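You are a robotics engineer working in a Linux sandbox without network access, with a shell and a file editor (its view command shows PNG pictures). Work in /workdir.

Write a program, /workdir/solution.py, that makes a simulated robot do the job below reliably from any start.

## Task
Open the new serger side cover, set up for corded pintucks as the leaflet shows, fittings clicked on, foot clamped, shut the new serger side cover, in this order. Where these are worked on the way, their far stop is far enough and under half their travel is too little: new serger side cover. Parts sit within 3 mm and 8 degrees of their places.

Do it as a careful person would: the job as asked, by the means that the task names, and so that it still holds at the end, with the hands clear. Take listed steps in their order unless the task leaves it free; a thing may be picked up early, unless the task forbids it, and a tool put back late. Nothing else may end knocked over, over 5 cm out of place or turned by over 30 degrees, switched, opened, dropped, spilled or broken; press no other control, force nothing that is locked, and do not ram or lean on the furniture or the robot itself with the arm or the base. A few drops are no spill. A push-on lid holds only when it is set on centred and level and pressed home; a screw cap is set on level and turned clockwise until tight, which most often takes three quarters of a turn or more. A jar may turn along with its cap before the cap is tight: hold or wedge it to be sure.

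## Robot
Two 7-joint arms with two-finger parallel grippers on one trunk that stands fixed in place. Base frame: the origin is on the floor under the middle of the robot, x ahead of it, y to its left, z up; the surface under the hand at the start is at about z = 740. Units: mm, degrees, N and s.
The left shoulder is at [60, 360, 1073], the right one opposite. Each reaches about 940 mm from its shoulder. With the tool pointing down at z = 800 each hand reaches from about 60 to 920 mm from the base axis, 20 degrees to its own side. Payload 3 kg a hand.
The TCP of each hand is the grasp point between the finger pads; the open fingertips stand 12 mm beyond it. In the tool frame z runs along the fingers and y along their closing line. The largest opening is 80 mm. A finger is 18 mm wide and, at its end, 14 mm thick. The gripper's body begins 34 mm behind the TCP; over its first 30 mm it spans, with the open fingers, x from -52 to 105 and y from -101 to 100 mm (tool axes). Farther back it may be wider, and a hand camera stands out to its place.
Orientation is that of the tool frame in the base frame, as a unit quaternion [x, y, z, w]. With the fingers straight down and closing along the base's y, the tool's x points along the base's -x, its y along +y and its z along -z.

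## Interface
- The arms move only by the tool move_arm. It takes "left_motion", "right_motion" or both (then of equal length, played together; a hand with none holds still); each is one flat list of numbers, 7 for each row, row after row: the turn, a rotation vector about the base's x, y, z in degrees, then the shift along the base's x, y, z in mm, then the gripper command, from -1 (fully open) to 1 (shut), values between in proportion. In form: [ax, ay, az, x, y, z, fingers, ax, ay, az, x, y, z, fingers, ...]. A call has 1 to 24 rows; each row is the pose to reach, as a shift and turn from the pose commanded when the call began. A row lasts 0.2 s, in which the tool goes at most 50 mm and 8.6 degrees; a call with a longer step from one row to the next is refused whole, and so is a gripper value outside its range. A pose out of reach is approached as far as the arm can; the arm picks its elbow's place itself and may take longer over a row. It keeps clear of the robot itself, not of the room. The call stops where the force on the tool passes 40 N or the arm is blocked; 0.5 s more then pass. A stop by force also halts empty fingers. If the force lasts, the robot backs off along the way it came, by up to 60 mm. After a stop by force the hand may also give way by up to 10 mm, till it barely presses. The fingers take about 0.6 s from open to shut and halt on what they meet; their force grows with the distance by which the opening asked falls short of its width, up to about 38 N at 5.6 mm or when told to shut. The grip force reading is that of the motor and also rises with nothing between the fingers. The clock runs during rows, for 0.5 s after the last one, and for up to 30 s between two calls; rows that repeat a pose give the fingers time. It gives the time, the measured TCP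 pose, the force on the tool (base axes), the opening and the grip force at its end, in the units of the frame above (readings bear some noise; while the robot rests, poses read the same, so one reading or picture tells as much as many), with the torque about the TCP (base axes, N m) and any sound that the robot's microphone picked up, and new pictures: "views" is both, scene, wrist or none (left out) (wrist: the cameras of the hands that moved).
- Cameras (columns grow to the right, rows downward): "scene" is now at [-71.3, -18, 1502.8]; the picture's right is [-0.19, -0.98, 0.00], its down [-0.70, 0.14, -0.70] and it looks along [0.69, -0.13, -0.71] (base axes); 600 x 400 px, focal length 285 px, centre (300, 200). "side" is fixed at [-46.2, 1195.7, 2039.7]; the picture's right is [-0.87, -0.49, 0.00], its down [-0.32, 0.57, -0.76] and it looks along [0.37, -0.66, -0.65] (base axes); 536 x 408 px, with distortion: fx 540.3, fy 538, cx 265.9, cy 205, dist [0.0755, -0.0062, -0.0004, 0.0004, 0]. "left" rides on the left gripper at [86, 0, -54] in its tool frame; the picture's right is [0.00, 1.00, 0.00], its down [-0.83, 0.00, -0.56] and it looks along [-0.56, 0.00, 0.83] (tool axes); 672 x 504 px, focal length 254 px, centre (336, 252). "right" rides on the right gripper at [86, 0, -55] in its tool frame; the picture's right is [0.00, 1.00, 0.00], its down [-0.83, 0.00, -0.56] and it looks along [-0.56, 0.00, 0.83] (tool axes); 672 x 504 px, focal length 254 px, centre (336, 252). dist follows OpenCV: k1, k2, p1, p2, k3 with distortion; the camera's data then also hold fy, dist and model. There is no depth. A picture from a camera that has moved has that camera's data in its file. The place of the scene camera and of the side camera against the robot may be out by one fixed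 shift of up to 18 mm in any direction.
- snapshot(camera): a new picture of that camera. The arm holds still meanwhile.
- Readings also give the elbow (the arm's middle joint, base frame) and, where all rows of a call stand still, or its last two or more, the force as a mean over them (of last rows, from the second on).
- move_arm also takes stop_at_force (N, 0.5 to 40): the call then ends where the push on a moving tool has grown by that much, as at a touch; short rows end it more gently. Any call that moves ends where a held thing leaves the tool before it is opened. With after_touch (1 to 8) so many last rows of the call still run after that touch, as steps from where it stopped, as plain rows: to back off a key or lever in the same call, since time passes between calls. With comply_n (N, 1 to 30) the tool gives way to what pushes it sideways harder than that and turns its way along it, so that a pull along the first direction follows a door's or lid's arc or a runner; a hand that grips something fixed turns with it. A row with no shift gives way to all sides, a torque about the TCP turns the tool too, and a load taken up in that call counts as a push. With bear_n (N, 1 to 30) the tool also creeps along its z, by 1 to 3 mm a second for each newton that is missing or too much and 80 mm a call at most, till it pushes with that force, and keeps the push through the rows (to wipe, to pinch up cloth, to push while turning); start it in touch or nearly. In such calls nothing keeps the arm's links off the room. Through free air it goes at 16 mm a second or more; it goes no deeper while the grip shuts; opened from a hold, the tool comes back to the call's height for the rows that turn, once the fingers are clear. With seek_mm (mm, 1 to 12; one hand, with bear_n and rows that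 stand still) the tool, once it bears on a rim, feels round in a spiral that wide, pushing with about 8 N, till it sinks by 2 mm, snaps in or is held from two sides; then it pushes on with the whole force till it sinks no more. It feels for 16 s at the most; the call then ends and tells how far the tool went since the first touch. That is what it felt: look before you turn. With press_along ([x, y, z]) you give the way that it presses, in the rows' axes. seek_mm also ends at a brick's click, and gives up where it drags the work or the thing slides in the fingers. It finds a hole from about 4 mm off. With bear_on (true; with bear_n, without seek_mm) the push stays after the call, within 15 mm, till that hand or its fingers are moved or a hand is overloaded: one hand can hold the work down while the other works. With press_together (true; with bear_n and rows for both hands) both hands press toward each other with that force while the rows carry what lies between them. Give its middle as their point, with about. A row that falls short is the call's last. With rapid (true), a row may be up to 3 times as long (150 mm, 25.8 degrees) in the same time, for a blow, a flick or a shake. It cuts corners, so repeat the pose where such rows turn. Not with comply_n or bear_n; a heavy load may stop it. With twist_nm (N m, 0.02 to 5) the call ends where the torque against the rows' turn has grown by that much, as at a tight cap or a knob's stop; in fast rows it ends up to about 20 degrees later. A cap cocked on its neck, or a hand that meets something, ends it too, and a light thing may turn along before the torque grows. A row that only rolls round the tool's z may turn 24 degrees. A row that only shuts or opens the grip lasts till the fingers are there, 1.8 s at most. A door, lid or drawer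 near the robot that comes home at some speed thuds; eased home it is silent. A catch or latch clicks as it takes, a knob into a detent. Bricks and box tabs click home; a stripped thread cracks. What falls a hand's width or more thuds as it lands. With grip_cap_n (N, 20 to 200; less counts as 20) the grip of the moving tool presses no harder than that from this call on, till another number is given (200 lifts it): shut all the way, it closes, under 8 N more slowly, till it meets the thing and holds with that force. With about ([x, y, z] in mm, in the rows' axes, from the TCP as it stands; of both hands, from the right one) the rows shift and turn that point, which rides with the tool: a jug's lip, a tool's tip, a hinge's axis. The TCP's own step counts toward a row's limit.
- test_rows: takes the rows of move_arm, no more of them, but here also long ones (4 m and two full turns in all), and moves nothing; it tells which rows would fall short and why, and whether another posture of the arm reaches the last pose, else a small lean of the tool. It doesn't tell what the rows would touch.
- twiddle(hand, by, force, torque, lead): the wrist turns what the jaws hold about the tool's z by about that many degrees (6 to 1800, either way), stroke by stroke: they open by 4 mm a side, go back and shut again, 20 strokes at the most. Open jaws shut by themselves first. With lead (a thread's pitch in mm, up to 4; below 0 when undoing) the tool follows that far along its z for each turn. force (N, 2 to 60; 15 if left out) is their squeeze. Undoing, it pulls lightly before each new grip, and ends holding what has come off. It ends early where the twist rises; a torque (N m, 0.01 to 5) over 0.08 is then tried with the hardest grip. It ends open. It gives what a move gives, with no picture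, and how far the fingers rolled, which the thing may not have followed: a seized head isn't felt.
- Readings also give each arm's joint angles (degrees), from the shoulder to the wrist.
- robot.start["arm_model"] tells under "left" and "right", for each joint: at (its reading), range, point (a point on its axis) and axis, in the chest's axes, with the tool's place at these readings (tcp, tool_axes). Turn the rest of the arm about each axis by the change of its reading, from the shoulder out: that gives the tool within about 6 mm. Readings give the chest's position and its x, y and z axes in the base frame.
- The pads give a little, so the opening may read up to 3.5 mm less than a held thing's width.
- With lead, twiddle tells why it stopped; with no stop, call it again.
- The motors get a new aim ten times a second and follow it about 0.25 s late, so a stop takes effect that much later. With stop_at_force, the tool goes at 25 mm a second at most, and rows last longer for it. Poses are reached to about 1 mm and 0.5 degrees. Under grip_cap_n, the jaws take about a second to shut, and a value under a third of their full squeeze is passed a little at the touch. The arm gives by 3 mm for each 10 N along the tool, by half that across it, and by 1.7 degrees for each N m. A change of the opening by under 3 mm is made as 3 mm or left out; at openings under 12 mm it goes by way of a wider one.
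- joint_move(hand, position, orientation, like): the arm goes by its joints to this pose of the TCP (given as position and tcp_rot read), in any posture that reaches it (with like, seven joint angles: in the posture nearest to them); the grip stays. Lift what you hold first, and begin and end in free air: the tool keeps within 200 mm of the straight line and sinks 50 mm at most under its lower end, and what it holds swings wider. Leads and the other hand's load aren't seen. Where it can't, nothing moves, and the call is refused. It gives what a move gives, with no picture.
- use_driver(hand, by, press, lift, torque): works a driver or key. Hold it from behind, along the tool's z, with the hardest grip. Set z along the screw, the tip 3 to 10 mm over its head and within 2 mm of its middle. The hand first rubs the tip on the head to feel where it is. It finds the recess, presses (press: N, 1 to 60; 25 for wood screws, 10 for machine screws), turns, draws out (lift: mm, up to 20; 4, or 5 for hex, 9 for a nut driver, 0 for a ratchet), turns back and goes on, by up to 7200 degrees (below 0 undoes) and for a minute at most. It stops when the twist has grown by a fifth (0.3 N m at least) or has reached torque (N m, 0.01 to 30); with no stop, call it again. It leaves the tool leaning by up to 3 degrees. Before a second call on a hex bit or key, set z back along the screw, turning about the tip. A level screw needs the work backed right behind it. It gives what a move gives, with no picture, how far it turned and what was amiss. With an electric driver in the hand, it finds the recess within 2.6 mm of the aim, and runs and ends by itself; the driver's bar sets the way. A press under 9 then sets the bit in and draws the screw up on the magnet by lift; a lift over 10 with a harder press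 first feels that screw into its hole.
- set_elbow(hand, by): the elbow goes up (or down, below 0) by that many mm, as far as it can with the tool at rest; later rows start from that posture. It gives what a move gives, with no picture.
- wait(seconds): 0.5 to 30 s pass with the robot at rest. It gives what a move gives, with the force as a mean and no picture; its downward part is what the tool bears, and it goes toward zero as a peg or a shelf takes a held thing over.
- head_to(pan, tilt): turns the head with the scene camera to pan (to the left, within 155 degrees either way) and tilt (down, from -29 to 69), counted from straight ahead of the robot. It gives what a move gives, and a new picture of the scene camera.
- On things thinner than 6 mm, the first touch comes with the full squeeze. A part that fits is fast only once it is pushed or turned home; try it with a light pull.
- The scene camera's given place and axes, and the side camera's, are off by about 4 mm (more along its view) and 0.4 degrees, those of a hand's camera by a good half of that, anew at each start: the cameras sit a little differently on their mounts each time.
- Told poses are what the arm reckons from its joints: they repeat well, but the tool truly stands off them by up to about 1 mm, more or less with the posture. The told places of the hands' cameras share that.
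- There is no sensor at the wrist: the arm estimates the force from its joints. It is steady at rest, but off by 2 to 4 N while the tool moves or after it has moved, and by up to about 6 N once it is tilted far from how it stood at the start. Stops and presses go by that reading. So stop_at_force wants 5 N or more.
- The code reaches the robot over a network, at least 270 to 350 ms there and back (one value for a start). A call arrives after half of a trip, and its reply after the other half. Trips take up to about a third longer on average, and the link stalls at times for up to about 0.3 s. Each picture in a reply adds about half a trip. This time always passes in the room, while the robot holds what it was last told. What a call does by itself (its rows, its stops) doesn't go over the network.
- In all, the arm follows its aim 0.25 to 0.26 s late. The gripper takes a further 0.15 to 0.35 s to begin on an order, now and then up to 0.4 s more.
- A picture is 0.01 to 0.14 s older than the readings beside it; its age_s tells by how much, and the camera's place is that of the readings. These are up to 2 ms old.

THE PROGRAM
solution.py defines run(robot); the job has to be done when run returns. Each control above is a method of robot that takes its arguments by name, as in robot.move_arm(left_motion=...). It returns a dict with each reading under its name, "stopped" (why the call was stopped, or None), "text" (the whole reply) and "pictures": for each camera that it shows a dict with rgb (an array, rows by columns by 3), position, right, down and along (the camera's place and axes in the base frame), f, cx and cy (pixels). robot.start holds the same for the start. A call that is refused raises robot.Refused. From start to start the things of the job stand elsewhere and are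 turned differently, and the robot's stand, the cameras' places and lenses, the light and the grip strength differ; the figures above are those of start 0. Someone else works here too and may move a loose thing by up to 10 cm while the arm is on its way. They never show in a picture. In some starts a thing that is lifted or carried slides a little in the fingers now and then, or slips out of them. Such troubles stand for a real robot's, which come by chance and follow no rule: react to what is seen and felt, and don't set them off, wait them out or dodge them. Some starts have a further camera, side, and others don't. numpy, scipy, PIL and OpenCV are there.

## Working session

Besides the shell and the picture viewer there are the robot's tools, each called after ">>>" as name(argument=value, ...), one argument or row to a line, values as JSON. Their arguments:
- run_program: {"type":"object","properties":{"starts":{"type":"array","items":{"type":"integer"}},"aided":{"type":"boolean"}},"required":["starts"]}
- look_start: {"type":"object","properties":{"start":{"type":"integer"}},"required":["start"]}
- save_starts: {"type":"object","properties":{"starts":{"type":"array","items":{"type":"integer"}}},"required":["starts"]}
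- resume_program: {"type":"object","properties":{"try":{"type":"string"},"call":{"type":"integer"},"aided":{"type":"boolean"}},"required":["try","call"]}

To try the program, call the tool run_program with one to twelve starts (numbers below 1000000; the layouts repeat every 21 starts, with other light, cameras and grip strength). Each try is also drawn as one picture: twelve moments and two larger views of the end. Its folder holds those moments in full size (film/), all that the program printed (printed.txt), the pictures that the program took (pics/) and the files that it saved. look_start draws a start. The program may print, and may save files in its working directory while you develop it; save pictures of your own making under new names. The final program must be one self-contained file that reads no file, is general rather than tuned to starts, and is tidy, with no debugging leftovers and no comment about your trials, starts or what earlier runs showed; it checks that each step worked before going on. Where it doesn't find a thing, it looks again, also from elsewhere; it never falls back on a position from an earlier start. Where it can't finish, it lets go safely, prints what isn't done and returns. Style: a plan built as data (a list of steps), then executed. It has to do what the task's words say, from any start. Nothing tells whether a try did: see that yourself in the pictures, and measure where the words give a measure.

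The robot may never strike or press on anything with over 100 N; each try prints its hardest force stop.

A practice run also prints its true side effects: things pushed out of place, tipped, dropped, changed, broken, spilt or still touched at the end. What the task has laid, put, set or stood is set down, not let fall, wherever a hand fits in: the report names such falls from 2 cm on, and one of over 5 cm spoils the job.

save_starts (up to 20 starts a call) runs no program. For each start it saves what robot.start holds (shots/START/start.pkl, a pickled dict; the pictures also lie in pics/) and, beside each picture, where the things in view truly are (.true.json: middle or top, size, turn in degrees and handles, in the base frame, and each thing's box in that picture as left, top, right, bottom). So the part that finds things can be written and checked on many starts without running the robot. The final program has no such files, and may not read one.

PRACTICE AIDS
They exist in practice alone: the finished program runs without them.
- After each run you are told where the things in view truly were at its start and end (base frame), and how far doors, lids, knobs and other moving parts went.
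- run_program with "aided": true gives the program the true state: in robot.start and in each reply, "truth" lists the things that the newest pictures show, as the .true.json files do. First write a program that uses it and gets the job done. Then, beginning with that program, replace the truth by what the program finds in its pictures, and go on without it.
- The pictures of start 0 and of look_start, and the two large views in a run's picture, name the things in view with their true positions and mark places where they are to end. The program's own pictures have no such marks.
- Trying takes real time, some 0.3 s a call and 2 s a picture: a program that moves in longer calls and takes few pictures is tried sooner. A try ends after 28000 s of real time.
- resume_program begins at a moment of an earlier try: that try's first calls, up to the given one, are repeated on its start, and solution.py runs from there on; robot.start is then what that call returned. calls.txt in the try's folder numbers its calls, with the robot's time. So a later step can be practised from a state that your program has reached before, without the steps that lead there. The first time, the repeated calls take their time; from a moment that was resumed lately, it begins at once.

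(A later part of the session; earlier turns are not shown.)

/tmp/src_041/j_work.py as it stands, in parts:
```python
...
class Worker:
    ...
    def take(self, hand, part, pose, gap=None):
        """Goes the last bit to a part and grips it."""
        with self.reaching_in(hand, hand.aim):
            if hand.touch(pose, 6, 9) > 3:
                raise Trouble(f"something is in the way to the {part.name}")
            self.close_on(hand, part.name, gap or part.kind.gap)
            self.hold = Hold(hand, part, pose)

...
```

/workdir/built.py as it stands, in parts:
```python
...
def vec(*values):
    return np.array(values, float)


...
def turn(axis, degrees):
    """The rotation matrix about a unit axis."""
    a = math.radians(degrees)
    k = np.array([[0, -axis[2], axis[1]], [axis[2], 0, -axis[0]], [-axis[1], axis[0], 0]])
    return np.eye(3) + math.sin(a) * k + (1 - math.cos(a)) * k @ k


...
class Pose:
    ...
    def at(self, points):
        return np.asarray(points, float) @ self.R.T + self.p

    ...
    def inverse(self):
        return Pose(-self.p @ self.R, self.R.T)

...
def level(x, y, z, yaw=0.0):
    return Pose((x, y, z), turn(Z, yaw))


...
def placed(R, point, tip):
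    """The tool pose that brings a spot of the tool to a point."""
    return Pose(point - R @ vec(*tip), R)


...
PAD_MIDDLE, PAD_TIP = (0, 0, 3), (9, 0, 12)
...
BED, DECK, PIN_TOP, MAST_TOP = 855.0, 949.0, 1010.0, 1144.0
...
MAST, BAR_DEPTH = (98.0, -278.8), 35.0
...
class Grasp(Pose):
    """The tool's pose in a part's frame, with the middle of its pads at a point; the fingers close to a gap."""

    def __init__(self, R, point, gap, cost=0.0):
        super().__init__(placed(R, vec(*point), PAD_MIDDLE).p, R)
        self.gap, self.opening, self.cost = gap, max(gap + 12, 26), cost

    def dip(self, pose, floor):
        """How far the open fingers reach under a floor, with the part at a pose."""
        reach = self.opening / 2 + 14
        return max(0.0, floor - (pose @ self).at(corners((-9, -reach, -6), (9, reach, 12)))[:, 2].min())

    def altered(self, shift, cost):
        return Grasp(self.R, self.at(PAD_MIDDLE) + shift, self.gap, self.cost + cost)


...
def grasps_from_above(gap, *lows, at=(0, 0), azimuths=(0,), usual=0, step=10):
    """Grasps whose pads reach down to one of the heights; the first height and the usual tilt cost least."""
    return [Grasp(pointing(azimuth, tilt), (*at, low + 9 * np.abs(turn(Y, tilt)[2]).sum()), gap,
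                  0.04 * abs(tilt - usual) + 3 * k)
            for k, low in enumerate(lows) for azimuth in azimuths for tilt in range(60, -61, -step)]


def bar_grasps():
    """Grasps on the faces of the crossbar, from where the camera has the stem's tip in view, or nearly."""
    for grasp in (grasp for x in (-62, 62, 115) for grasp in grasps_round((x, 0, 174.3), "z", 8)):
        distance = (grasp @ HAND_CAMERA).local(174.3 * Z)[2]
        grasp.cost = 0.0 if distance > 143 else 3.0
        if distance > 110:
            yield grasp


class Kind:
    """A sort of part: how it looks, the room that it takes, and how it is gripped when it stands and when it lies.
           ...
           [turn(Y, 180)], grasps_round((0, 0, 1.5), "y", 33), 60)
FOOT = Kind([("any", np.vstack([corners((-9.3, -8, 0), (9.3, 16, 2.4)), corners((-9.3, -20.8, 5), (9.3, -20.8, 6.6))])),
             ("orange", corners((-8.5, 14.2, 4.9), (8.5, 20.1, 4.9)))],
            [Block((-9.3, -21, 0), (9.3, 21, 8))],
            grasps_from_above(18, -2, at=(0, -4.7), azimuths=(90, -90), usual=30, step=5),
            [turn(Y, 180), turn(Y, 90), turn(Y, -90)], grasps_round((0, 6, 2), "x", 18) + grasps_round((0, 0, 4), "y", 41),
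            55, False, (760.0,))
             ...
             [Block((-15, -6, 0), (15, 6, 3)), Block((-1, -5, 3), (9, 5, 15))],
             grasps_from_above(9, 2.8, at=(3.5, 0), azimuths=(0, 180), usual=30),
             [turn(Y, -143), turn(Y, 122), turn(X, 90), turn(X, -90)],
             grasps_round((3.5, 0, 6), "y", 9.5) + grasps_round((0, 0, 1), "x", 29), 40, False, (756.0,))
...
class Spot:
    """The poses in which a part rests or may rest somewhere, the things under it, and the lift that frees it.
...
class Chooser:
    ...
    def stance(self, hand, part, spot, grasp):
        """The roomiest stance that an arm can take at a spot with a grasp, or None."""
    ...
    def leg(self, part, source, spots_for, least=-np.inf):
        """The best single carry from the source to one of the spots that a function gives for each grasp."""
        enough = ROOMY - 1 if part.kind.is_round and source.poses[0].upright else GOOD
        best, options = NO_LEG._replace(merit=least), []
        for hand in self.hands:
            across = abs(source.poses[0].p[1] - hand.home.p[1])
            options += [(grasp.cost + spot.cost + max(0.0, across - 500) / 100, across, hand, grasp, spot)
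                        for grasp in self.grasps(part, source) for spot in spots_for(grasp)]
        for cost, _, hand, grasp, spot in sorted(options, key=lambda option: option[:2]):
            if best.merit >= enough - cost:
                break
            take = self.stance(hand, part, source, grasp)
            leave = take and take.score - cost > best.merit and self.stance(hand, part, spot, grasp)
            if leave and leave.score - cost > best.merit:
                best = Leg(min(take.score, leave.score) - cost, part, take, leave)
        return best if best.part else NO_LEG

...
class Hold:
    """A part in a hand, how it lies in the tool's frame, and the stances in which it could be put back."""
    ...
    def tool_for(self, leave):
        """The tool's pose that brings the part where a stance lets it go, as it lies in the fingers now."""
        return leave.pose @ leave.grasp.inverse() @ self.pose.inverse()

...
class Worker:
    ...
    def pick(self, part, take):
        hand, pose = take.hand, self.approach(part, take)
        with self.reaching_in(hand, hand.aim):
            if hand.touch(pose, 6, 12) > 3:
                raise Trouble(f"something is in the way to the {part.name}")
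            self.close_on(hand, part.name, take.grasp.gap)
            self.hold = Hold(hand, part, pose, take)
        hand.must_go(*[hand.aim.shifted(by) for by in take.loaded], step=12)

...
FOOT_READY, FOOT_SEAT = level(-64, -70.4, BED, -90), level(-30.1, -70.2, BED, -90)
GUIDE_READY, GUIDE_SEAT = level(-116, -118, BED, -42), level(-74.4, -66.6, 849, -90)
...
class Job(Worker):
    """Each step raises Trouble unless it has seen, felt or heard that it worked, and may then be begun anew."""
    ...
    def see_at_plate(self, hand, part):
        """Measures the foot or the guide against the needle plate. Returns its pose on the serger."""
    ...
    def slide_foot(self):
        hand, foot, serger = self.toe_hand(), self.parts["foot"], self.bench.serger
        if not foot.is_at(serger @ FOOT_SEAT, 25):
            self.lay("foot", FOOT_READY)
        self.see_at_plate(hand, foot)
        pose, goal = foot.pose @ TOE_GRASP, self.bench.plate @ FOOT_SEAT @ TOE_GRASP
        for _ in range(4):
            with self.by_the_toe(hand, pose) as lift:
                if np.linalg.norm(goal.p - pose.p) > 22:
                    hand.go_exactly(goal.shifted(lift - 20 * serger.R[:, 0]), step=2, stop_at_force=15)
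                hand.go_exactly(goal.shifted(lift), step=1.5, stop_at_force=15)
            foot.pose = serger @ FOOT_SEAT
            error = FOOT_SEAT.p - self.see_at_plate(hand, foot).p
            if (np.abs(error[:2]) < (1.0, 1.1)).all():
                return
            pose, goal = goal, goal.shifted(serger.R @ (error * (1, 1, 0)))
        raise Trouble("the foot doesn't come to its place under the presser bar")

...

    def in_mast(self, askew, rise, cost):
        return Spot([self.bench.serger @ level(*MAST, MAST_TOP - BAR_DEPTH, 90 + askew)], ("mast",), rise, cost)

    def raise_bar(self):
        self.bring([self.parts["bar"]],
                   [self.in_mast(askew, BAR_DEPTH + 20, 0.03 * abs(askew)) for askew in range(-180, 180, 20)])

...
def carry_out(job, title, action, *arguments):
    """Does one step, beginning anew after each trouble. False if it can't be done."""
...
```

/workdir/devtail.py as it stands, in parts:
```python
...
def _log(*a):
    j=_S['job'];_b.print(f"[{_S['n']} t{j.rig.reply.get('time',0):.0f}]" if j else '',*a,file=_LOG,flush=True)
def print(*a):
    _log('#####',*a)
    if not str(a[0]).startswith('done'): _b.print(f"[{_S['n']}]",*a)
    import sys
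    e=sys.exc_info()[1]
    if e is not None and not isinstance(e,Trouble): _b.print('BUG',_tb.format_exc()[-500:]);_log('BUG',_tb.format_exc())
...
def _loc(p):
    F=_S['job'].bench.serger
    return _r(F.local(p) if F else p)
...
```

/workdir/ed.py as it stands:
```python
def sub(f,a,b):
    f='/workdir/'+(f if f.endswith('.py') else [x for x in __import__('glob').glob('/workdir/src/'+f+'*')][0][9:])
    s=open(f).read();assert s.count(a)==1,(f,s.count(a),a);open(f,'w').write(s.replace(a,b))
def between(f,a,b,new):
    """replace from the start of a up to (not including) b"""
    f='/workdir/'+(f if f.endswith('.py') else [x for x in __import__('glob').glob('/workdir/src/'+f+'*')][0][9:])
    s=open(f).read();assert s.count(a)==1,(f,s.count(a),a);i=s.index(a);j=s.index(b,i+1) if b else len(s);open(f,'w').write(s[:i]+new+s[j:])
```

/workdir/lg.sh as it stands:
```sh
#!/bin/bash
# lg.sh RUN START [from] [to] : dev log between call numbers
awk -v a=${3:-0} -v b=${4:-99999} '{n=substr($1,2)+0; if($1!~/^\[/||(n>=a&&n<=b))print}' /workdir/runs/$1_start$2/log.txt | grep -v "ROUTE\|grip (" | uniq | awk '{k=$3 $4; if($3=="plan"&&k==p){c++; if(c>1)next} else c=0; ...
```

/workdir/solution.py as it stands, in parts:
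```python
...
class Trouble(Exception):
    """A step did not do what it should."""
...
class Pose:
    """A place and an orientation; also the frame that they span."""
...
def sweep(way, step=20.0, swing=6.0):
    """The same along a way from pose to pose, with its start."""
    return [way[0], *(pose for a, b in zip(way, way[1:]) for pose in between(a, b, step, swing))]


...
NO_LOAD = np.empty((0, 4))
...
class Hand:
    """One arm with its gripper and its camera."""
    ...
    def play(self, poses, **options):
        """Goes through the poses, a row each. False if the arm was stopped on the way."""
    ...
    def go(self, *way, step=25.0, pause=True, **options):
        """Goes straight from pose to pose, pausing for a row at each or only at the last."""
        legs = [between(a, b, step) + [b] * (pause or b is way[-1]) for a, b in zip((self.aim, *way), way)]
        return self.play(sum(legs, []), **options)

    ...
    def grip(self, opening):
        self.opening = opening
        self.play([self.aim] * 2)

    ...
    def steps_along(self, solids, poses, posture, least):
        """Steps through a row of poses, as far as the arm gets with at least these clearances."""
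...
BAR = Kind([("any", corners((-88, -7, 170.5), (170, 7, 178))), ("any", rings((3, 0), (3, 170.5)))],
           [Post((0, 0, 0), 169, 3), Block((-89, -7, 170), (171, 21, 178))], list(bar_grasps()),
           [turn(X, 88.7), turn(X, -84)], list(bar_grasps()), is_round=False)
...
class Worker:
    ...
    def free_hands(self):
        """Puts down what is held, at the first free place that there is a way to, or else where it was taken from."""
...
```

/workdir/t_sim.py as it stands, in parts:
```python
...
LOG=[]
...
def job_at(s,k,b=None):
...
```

```bash
cd /workdir; export OMP_NUM_THREADS=1; python - <<'E'
from ed import *
between('g_','''    """The tool's pose in a part's frame, with the middle''','    def dip(self','''    """The tool's pose in a part's frame, with the middle of its pads at a point; the fingers close to a gap.

    A grasp with a skew about the part's z becomes a straight one, as the closing fingers turn the part.
    """

    def __init__(self, R, point, gap, cost=0.0, skew=0):
        super().__init__(placed(R, vec(*point), PAD_MIDDLE).p, R)
        self.gap, self.cost, self.skew, self.opening = gap, cost, skew, max(gap + 12, 26) + 0.6 * abs(skew)
        self.straight = Grasp(turn(Z, -skew) @ R, point, gap) if skew else self

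''')
sub('g_','self.gap, self.cost + cost)\n','self.gap, self.cost + cost, self.skew)\n')
sub('g_','''def bar_grasps():''','''def askew(grasps):
    return [Grasp(turn(Z, skew) @ grasp.R, grasp.at(PAD_MIDDLE), grasp.gap, grasp.cost + 3 + abs(skew) / 10, skew)
            for grasp in grasps for skew in (-40, -20, 20, 40)]


def bar_grasps():''')
sub('g_','''            grasps_from_above(18, -2, at=(0, -4.7), azimuths=(90, -90), usual=30, step=5),
''','''            FOOT_GRASPS + askew(FOOT_GRASPS[::2]),
''')
sub('g_','''FOOT = Kind(''','''FOOT_GRASPS = grasps_from_above(18, -2, at=(0, -4.7), azimuths=(90, -90), usual=30, step=5)
FOOT = Kind(''')
sub('g_','''             grasps_from_above(9, 2.8, at=(3.5, 0), azimuths=(0, 180), usual=30),
''','''             grasps_from_above(9, 2.8, at=(3.5, 0), azimuths=(0, 180), usual=30) +
             askew(grasps_from_above(11, 0, azimuths=(0, 180), usual=30)),
''')
sub('i_','self.stance(hand, part, spot, grasp)\n            if leave and','self.stance(hand, part, spot, grasp.straight)\n            if leave and')
sub('j_','leave.pose @ leave.grasp.inverse()','leave.pose @ leave.grasp.straight.inverse()')
sub('j_','''            self.hold = Hold(hand, part, pose, take)''','''            part.pose = pose @ take.grasp.straight.inverse()
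            self.hold = Hold(hand, part, pose, take)''')
sub('k_','''                if np.linalg.norm(goal.p - pose.p) > 22:''','''                if (np.abs((goal.p - pose.p) @ serger.R[:, :2]) > (22, 3)).any():''')
sub('k_','''            error = FOOT_SEAT.p - self.see_at_plate(hand, foot).p
            if (np.abs(error[:2]) < (1.0, 1.1)).all():
                return
''','''            seen = self.see_at_plate(hand, foot)
            error = FOOT_SEAT.p - seen.p
            if np.abs(error[:2]).max() < 1.1 and abs(seen.yaw - FOOT_SEAT.yaw) < 2.5:
                return
''')
sub('k_','''    def in_mast(self, askew, rise, cost):
        return Spot([self.bench.serger @ level(*MAST, MAST_TOP - BAR_DEPTH, 90 + askew)]''','''    def in_mast(self, angle, rise, cost):
        return Spot([self.bench.serger @ level(*MAST, MAST_TOP - BAR_DEPTH, 90 + angle)]''')
sub('k_','[self.in_mast(askew, BAR_DEPTH + 20, 0.03 * abs(askew)) for askew in','[self.in_mast(angle, BAR_DEPTH + 20, 0.03 * abs(angle)) for angle in')
E
N=30 ./lg.sh 045 37 108 150
cat > t_bed2.py <<'E'
from t_sim import *
built.TRIES=3;built.print=lambda t:t.startswith('trouble') and LOG.append('{'+t.split(': ')[-1][:34]+'}')
rng=np.random.default_rng(int(sys.argv[1]))
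for i in range(14):
    s=int(rng.integers(21));j=job_at(s,2);b=j.bench;F=b.serger;name=('guide','guide','foot')[i%3];p=b.parts[name];p.loose=True
    u,v=rng.uniform(-105,-50),rng.uniform(-170,-85)
    if name=='foot': b.parts['guide'].pose=F@GUIDE_READY
    p.pose=F@level(u,v,BED,-42 if name=='guide' else -90);LOG.clear();t=time.time()
    ok=built.carry_out(j,'',Job.lay,name,GUIDE_READY if name=='guide' else FOOT_READY)
    print('ok  ' if ok else 'FAIL',s,name,round(u),round(v),' '.join(LOG),f'{time.time()-t:.0f}s',flush=True)
E
python t_bed2.py 0
```

```text
[110 t248] ##### done: open the side cover
[115 t258]   look right [-115.4, -69.9, 925.0] az 20 tilt 0 gap 80.1
[115 t258]   plate [1.0, -0.1, -0.1] yaw -0.2 lean 0
[115 t258]   at plate foot [-64.2, -70.5, 855.1] -89.9
[116 t260]   plan right [-107.3, -70.4, 886.0] az 20 tilt 48 (78, np.int64(78)) 6.5s [34.0, 4.0, 15.0, 138.0, -2.0, 38.0, 30.0]
[122 t279]   call move_arm right [-82.7, -69.8, 869.7] F [-2.5, 2.1, -1.5] gap 30.4 [] stopped in row 9 (right hand): the force 
[122 t279]   touch short 2.8 [-82.7, -69.8, 869.7]
[132 t297]   plan right [-115.0, -70.0, 925.0] az 20 tilt 0 (84, np.int64(83)) 4.5s [-34.0, 63.0, 81.0, 144.0, -133.0, 70.0, 108.0]
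[136 t310]   look right [-115.1, -69.9, 925.3] az 20 tilt -0 gap 80.1
[136 t310]   plate [1.3, -0.4, -0.0] yaw -0.1 lean 0
[136 t310]   at plate foot [-27.5, -70.2, 855.0] -90.1
[137 t312]   plan right [-73.2, -70.1, 885.9] az 20 tilt 48 (75, np.int64(75)) 5.3s [36.0, 4.0, 13.0, 138.0, -1.0, 38.0, 30.0]
[143 t330]   call move_arm right [-48.3, -69.7, 869.7] F [-1.3, 2.8, 2.0] gap 30.4 [] stopped in row 9 (right hand): the force 
[143 t330]   touch short 2.8 [-48.3, -69.7, 869.7]
ok   17 guide -90 -167 R60(4,12) 3s
ok   13 guide -104 -101 L50(11,12) 2s
ok   13 foot -72 -108 L30(12,6) 1s
ok   19 guide -75 -91 L30 2s
ok   5 guide -105 -97 L40(7,12) 2s
ok   17 foot -103 -108 R30(8,6) 2s
ok   17 guide -58 -124 R40(6,12) 3s
ok   3 guide -89 -134 R30(12,10) 1s
ok   8 foot -98 -113 R30(9,6) 2s
ok   0 guide -69 -118 L50(9,12) 2s
FAIL 16 guide -50 -87 {no hand can bring the guide to its} {no hand can bring the guide to its} {no hand can bring the guide to its} 2s
ok   8 foot -67 -115 L30(9,6) 1s
ok   17 guide -84 -159 R30 2s
ok   14 guide -65 -125 L50(6,12) 3s
```

```bash
cd /workdir; export OMP_NUM_THREADS=1; cat > exp/drop2.py <<'E'

# ---- experiment: let parts go on their way, to practise the recovery
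import random as _rnd
_tr=Hand.take_route;_done=set();_rng=[]
def _t(h,solids,route):
    j=_S['job']
    if not _rng and j.bench.serger: _rng.append(_rnd.Random(int(j.bench.serger.p[0]*100)))
    if j.hold and j.hold.hand is h and j.hold.part.name in _WANT and j.hold.part.name not in _done and len(route)>6:
        rng=_rng[0];_done.add(j.hold.part.name);k=rng.randrange(1,int(len(route)*_UPTO))
        if k>1: _tr(h,solids,route[:k])
        if rng.random()<_TIP and j.hold.part.kind is not BAR:
            for a in rng.sample([-55,55,-45,45],4):
                P=sweep([h.aim,Pose(h.aim.p,turn(h.aim.R[:,1],a)@h.aim.R)])
                if len(h.steps_along(solids,P,h.joints,8))==len(P): h.go(*P[1:],pause=False);break
        _log('DROPPED',j.hold.part.name,_loc(h.pose.p));h.grip(70);h.play([h.aim]*4);h.grip(0);h.load=NO_LOAD
        raise Trouble('let go')
    return _tr(h,solids,route)
Hand.take_route=_t
_co2=carry_out
def carry_out(job,title,action,*a):
    if not _co2(job,title,action,*a):
        print('FAILED',title)
        with contextlib.suppress(Trouble): job.free_hands()
        if action is not Job.mount: return False
        p=next(job.parts[n] for n in a[0] if job.parts[n].loose and (n in _done or len(a[0])==1))
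        p.loose=False;p.pose=p.pose or level(2000,0,0)
    return True
TRIES=5
E
cat > exp/dA.py <<'E'
_WANT={'holder 1','holder 3','yellow cone','blue cone','reel','cap','bar'};_UPTO,_TIP=0.6,0.8
PLAN=[PLAN[0]]+PLAN[8:19]
E
cat > exp/dB.py <<'E'
_WANT={'foot','guide'};_UPTO,_TIP=0.95,0.4
PLAN=PLAN[:3]
E
cat src/*.py devtail.py exp/drop2.py exp/dA.py > solution.py; python -m py_compile solution.py
```

```text
(no output)
```

>>> run_program(
  starts=[0,5,15],
  aided=true,
)

```text
start 0: the program ran to its end; ended at 2551 s after 1106 calls; force stops 0; side effects: tuck cone yellow was dropped, not set down; tuck cone blue was dropped, not set down; tuck mast was dropped, not set down; picture: runs/046_start0/film.png
truly, at the start (base frame, mm): new serger side cover middle [479.0, 31.0, 809.0], turned to -0.0 degrees (shut 0.0, open 55.0); corded tuck foot middle [593.0, 250.0, 764.0], turned -81.0 degrees; cone holder middle [605.0, -250.0, 762.0], turned -110.0 degrees; serger cone middle [760.0, -444.0, 796.0], turned -95.0 degrees; cone holder middle [587.0, -406.0, 762.0], turned -95.0 degrees; serger cone middle [675.0, -543.0, 796.0], turned -88.0 degrees; cone holder middle [547.0, -521.0, 762.0], turned -95.0 degrees; serger cone middle [663.0, -399.0, 796.0], turned -106.0 degrees; cord reel middle [394.0, -301.0, 758.0], turned -106.0 degrees; pintuck guide middle [605.0, 200.0, 763.0], turned -81.0 degrees; reel cap middle [512.0, -310.0, 746.0], turned -103.0 degrees; thread bar middle [830.0, -279.0, 840.0], turned -177.0 degrees; new serger stitch length dial middle [622.0, -233.0, 962.0], turned to 90.0 degrees (shut 0.0, open 180.0); new serger hem selector middle [571.0, -182.0, 964.0], slid to -0.0 (shut 0.0, open 14.0);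 new serger presser foot lever middle [491.0, 98.0, 912.0], turned to 0.0 degrees (shut 0.0, open 50.0); new serger speed slider middle [526.0, -50.0, 959.0], slid to 0.0 (shut 0.0, open 20.0)
truly, at the end (base frame, mm): new serger side cover middle [479.0, 31.0, 809.0], turned to -0.0 degrees (shut 0.0, open 55.0); corded tuck foot middle [593.0, 250.0, 764.0], turned -81.0 degrees; cone holder middle [772.0, -193.0, 971.0], turned 115.0 degrees; serger cone middle [726.0, -53.0, 1009.0], turned -94.0 degrees; cone holder middle [750.0, -121.0, 971.0], turned -160.0 degrees; serger cone middle [750.0, -122.0, 1009.0], turned -73.0 degrees; cone holder middle [725.0, -53.0, 971.0], turned 152.0 degrees; serger cone middle [772.0, -194.0, 1009.0], turned -94.0 degrees; cord reel middle [686.0, -231.0, 967.0], turned 79.0 degrees; pintuck guide middle [605.0, 200.0, 763.0], turned -81.0 degrees; reel cap middle [685.0, -230.0, 991.0], turned -156.0 degrees; thread bar middle [986.0, -198.0, 751.0], turned 59.0 degrees; new serger stitch length dial middle [622.0, -233.0, 962.0], turned to 90.0 degrees (shut 0.0, open 180.0); new serger hem selector middle [571.0, -182.0, 964.0], slid to -0.0 (shut 0.0, open 14.0); new serger presser foot lever middle [491.0, 98.0, 912.0], turned to 0.0 degrees (shut 0.0, open 50.0)
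truly, parts that move: new serger side cover turns from 0 (shut) to 55 (open) degrees: -0 at the start, -0 to -0 on the way, -0 at the end; new serger stitch length dial turns from 0 (shut) to 180 (open) degrees: 90 at the start, 90 to 90 on the way, 90 at the end; new serger hem selector slides from 0 (shut) to 14 (open) mm: -0 at the start, -0 to -0 on the way, -0 at the end; new serger presser foot lever turns from 0 (shut) to 50 (open) degrees: 0 at the start, 0 to 0 on the way, 0 at the end; new serger speed slider slides from 0 (shut) to 20 (open) mm: 0 at the start, 0 to 0 on the way, 0 at the end; new serger threading door turns from 0 (shut) to 85 (open) degrees: -0 at the start, -0 to -0 on the way, -0 at the end; new serger needle bar slides from 0 (shut) to 14 (open) mm: -0 at the start, -0 to -0 on the way, -0 at the end; new serger presser bar slides from 0 (shut) to 7 (open) mm: 0 at the start, 0 to 0 on the way, 0 at the end
[40] trouble: put a cone holder on the middle pin: the right hand finds no way
[45] trouble: put a cone holder on the middle pin: let go
[105] trouble: put a cone holder on the left pin: the right hand finds no way
[125] trouble: put a cone holder on the left pin: let go
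[288] trouble: put the yellow cone on the middle pin: let go
[355] trouble: put the yellow cone on the middle pin: let go
[471] trouble: put the blue cone on the right pin: what was gripped has slipped out of the fingers
[572] trouble: put the cord reel on the front pin: let go
[645] trouble: click the cap on over the reel: what was gripped has slipped out of the fingers
[703] trouble: click the cap on over the reel: let go
[781] trouble: stand the thread bar in the mast: let go
[863] trouble: stand the thread bar in the mast: the bar isn't to be seen
[943] trouble: stand the thread bar in the mast: the bar isn't to be seen
[1023] trouble: stand the thread bar in the mast: the bar isn't to be seen
[1103] trouble: stand the thread bar in the mast: the bar isn't to be seen
[1103] FAILED stand the thread bar in the mast
[1106] not done: stand the thread bar in the mast; turn the bar's long arm to the left; click the bar home
calls 1106 cpu 521

start 5: the program ran to its end; ended at 1586 s after 701 calls; force stops 0; side effects: none; picture: runs/046_start5/film.png
truly, at the start (base frame, mm): new serger side cover middle [429.0, 81.0, 809.0], turned to -0.0 degrees (shut 0.0, open 55.0); corded tuck foot middle [602.0, 377.0, 764.0], turned -55.0 degrees; cone holder middle [490.0, -259.0, 762.0], turned -75.0 degrees; serger cone middle [611.0, -374.0, 796.0], turned -92.0 degrees; cone holder middle [524.0, -376.0, 762.0], turned -92.0 degrees; serger cone middle [605.0, -491.0, 796.0], turned -94.0 degrees; cone holder middle [521.0, -478.0, 762.0], turned -120.0 degrees; serger cone middle [613.0, -271.0, 796.0], turned -67.0 degrees; cord reel middle [456.0, -187.0, 758.0], turned -77.0 degrees; pintuck guide middle [634.0, 337.0, 763.0], turned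 -55.0 degrees; reel cap middle [458.0, -394.0, 746.0], turned -96.0 degrees; thread bar middle [786.0, -402.0, 840.0], turned 151.0 degrees; new serger stitch length dial middle [572.0, -183.0, 962.0], turned to 90.0 degrees (shut 0.0, open 180.0); new serger hem selector middle [521.0, -132.0, 964.0], slid to -0.0 (shut 0.0, open 14.0); new serger speed slider middle [476.0, 0.0, 959.0], slid to 0.0 (shut 0.0, open 20.0); new serger threading door middle [524.0, -131.0, 850.0], turned to -0.0 degrees (shut 0.0, open 85.0)
truly, at the end (base frame, mm): new serger side cover middle [429.0, 81.0, 809.0], turned to -0.0 degrees (shut 0.0, open 55.0); corded tuck foot middle [602.0, 377.0, 764.0], turned -55.0 degrees; cone holder middle [700.0, -70.0, 971.0], turned 130.0 degrees; serger cone middle [674.0, -3.0, 1009.0], turned -89.0 degrees; cone holder middle [671.0, -221.0, 759.0], turned -10.0 degrees; serger cone middle [699.0, -71.0, 1009.0], turned 134.0 degrees; cone holder middle [675.0, -2.0, 971.0], turned -11.0 degrees; serger cone middle [722.0, -144.0, 1005.0], turned -62.0 degrees; cord reel middle [635.0, -180.0, 967.0], turned -168.0 degrees; pintuck guide middle [634.0, 337.0, 763.0], turned -55.0 degrees; reel cap middle [636.0, -180.0, 991.0], turned -42.0 degrees; thread bar middle [907.0, -547.0, 751.0], turned 64.0 degrees; new serger presser foot lever middle [441.0, 148.0, 912.0], turned to 0.0 degrees (shut 0.0, open 50.0); new serger stitch length dial middle [572.0, -183.0, 962.0], turned to 90.0 degrees (shut 0.0, open 180.0); new serger hem selector middle [521.0, -132.0, 964.0], slid to -0.0 (shut 0.0, open 14.0)
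truly, parts that move: new serger side cover turns from 0 (shut) to 55 (open) degrees: -0 at the start, -0 to -0 on the way, -0 at the end; new serger stitch length dial turns from 0 (shut) to 180 (open) degrees: 90 at the start, 90 to 90 on the way, 90 at the end; new serger hem selector slides from 0 (shut) to 14 (open) mm: -0 at the start, -0 to -0 on the way, -0 at the end; new serger speed slider slides from 0 (shut) to 20 (open) mm: 0 at the start, 0 to 0 on the way, 0 at the end; new serger threading door turns from 0 (shut) to 85 (open) degrees: -0 at the start, -0 to -0 on the way, -0 at the end; new serger presser foot lever turns from 0 (shut) to 50 (open) degrees: 0 at the start, 0 to 0 on the way, 0 at the end; new serger presser bar slides from 0 (shut) to 7 (open) mm: 0 at the start, 0 to 0 on the way, 0 at the end; new serger needle bar slides from 0 (shut) to 14 (open) mm: -0 at the start, -0 to -0 on the way, -0 at the end
[46] trouble: put a cone holder on the middle pin: let go
[129] trouble: put a cone holder on the left pin: let go
[188] trouble: put a cone holder on the left pin: let go
[233] trouble: put a cone holder on the left pin: the holder 1 has moved
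[240] trouble: put a cone holder on the left pin: the holder 1 has moved
[296] trouble: put a cone holder on the right pin: no hand can bring the holder 3 to its place
[296] trouble: put a cone holder on the right pin: no hand can bring the holder 3 to its place
[296] trouble: put a cone holder on the right pin: no hand can bring the holder 3 to its place
[296] trouble: put a cone holder on the right pin: no hand can bring the holder 3 to its place
[296] trouble: put a cone holder on the right pin: no hand can bring the holder 3 to its place
[296] FAILED put a cone holder on the right pin
[377] trouble: put the blue cone on the right pin: let go
[458] trouble: put the cord reel on the front pin: let go
[516] trouble: put the cord reel on the front pin: the reel wasn't seen as expected
[578] trouble: click the cap on over the reel: let go
[659] trouble: stand the thread bar in the mast: let go
[698] trouble: stand the thread bar in the mast: no hand can bring the bar to its place
[698] trouble: stand the thread bar in the mast: no hand can bring the bar to its place
[698] trouble: stand the thread bar in the mast: no hand can bring the bar to its place
[698] trouble: stand the thread bar in the mast: no hand can bring the bar to its place
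[698] FAILED stand the thread bar in the mast
[701] not done: stand the thread bar in the mast; turn the bar's long arm to the left; click the bar home
calls 701 cpu 318

start 15: the program ran to its end; ended at 1824 s after 838 calls; force stops 0; side effects: tuck mast was dropped, not set down; tuck cone blue was dropped, not set down; tuck cone yellow was dropped, not set down; picture: runs/046_start15/film.png
truly, at the start (base frame, mm): new serger side cover middle [479.0, 131.0, 809.0], turned to -0.0 degrees (shut 0.0, open 55.0); corded tuck foot middle [617.0, 370.0, 764.0], turned -73.0 degrees; cone holder middle [598.0, -236.0, 762.0], turned -74.0 degrees; serger cone middle [766.0, -323.0, 796.0], turned -113.0 degrees; cone holder middle [515.0, -247.0, 762.0], turned -95.0 degrees; serger cone middle [676.0, -415.0, 796.0], turned -101.0 degrees; cone holder middle [581.0, -333.0, 762.0], turned -115.0 degrees; serger cone middle [735.0, -204.0, 796.0], turned -80.0 degrees; cord reel middle [575.0, -167.0, 758.0], turned -83.0 degrees; pintuck guide middle [636.0, 322.0, 763.0], turned -73.0 degrees; reel cap middle [501.0, -182.0, 746.0], turned -102.0 degrees; thread bar middle [968.0, -207.0, 840.0], turned 150.0 degrees; new serger stitch length dial middle [622.0, -133.0, 962.0], turned to 90.0 degrees (shut 0.0, open 180.0); new serger hem selector middle [571.0, -82.0, 964.0], slid to -0.0 (shut 0.0, open 14.0); new serger presser foot lever middle [491.0, 198.0, 912.0], turned to 0.0 degrees (shut 0.0, open 50.0); new serger speed slider middle [526.0, 50.0, 959.0], slid to 0.0 (shut 0.0, open 20.0)
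truly, at the end (base frame, mm): new serger side cover middle [479.0, 131.0, 809.0], turned to -0.0 degrees (shut 0.0, open 55.0); corded tuck foot middle [617.0, 370.0, 764.0], turned -73.0 degrees; cone holder middle [726.0, 48.0, 971.0], turned 108.0 degrees; serger cone middle [725.0, 48.0, 1009.0], turned -108.0 degrees; cone holder middle [750.0, -20.0, 971.0], turned -135.0 degrees; serger cone middle [750.0, -20.0, 1009.0], turned 153.0 degrees; cone holder middle [771.0, -93.0, 971.0], turned 80.0 degrees; serger cone middle [771.0, -93.0, 1009.0], turned -102.0 degrees; cord reel middle [686.0, -129.0, 967.0], turned -91.0 degrees; pintuck guide middle [636.0, 322.0, 763.0], turned -73.0 degrees; reel cap middle [686.0, -130.0, 991.0], turned -71.0 degrees; thread bar middle [887.0, -351.0, 751.0], turned -91.0 degrees; new serger presser foot lever middle [491.0, 198.0, 912.0], turned to 0.0 degrees (shut 0.0, open 50.0)
truly, parts that move: new serger side cover turns from 0 (shut) to 55 (open) degrees: -0 at the start, -0 to -0 on the way, -0 at the end; new serger stitch length dial turns from 0 (shut) to 180 (open) degrees: 90 at the start, 90 to 90 on the way, 90 at the end; new serger hem selector slides from 0 (shut) to 14 (open) mm: -0 at the start, -0 to -0 on the way, -0 at the end; new serger presser foot lever turns from 0 (shut) to 50 (open) degrees: 0 at the start, 0 to 0 on the way, 0 at the end; new serger speed slider slides from 0 (shut) to 20 (open) mm: 0 at the start, 0 to 0 on the way, 0 at the end; new serger presser bar slides from 0 (shut) to 7 (open) mm: 0 at the start, 0 to 0 on the way, 0 at the end; new serger needle bar slides from 0 (shut) to 14 (open) mm: -0 at the start, -0 to -0 on the way, -0 at the end; new serger threading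 door turns from 0 (shut) to 85 (open) degrees: -0 at the start, -0 to -0 on the way, -0 at the end
[74] trouble: put a cone holder on the left pin: let go
[129] trouble: put a cone holder on the left pin: let go
[256] trouble: put the yellow cone on the middle pin: let go
[387] trouble: put the blue cone on the right pin: let go
[463] trouble: put the blue cone on the right pin: what was gripped has slipped out of the fingers
[580] trouble: put the cord reel on the front pin: let go
[657] trouble: click the cap on over the reel: what was gripped has slipped out of the fingers
[712] trouble: click the cap on over the reel: let go
[797] trouble: stand the thread bar in the mast: let go
[836] trouble: stand the thread bar in the mast: no hand can bring the bar to its place
[836] trouble: stand the thread bar in the mast: no hand can bring the bar to its place
[836] trouble: stand the thread bar in the mast: no hand can bring the bar to its place
[836] trouble: stand the thread bar in the mast: no hand can bring the bar to its place
[836] FAILED stand the thread bar in the mast
[838] not done: stand the thread bar in the mast; turn the bar's long arm to the left; click the bar home
calls 838 cpu 327
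```

```bash
cd /workdir && ls && wc -l src/*.py && cat mk.sh lg.sh
```

```text
__pycache__
ba.py
built.py
cal0_left.npy
cal0_right.npy
dev.py
devtail.py
e1.py
e2.py
e3.py
e4.py
e_tmp.py
ed.py
exp
geo.py
lay.py
lg.sh
mk.sh
mont.py
ortho.py
pics
rs.sh
runinfo.sh
runs
shots
solution.py
src
start0
t2.py
t_bar.py
t_bed.py
t_bed2.py
t_bench.py
t_cache.py
t_cal.py
t_choose.py
t_close.py
t_col.py
t_dbg.py
t_dbg2.py
t_drop.py
t_fin.py
t_find.py
t_fit.py
t_fixed.py
t_hold.py
t_ik.py
t_lay.py
t_mach.py
t_near.py
t_place.py
t_run.py
t_self.py
t_shape.py
t_sim.py
t_stage.py
t_stand.py
t_state.py
t_survey.py
t_tmp.py
t_var.py
v
xlib.py
   156 src/a_math.py
   144 src/b_body.py
   102 src/c_scene.py
   291 src/d_hand.py
   105 src/e_eye.py
   199 src/f_fit.py
    62 src/f_mount.py
   200 src/g_parts.py
   298 src/h_bench.py
   186 src/i_stance.py
   347 src/j_work.py
   289 src/k_job.py
  2379 total
#!/bin/bash
cd /workdir; if [ "$1" = final ]; then cat src/*.py > solution.py; else cat src/*.py devtail.py > solution.py; fi; python -m py_compile solution.py && python -m pyflakes solution.py 2>/dev/null | head; wc -l solution.py
#!/bin/bash
# lg.sh RUN START [from] [to] : dev log between call numbers
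awk -v a=${3:-0} -v b=${4:-99999} '{n=substr($1,2)+0; if($1!~/^\[/||(n>=a&&n<=b))print}' /workdir/runs/$1_start$2/log.txt | grep -v "ROUTE\|grip (" | uniq | awk '{k=$3 $4; if($3=="plan"&&k==p){c++; if(c>1)next} else c=0; p=k; print}' | cut -c1-${W:-180} | head -${N:-70}
```

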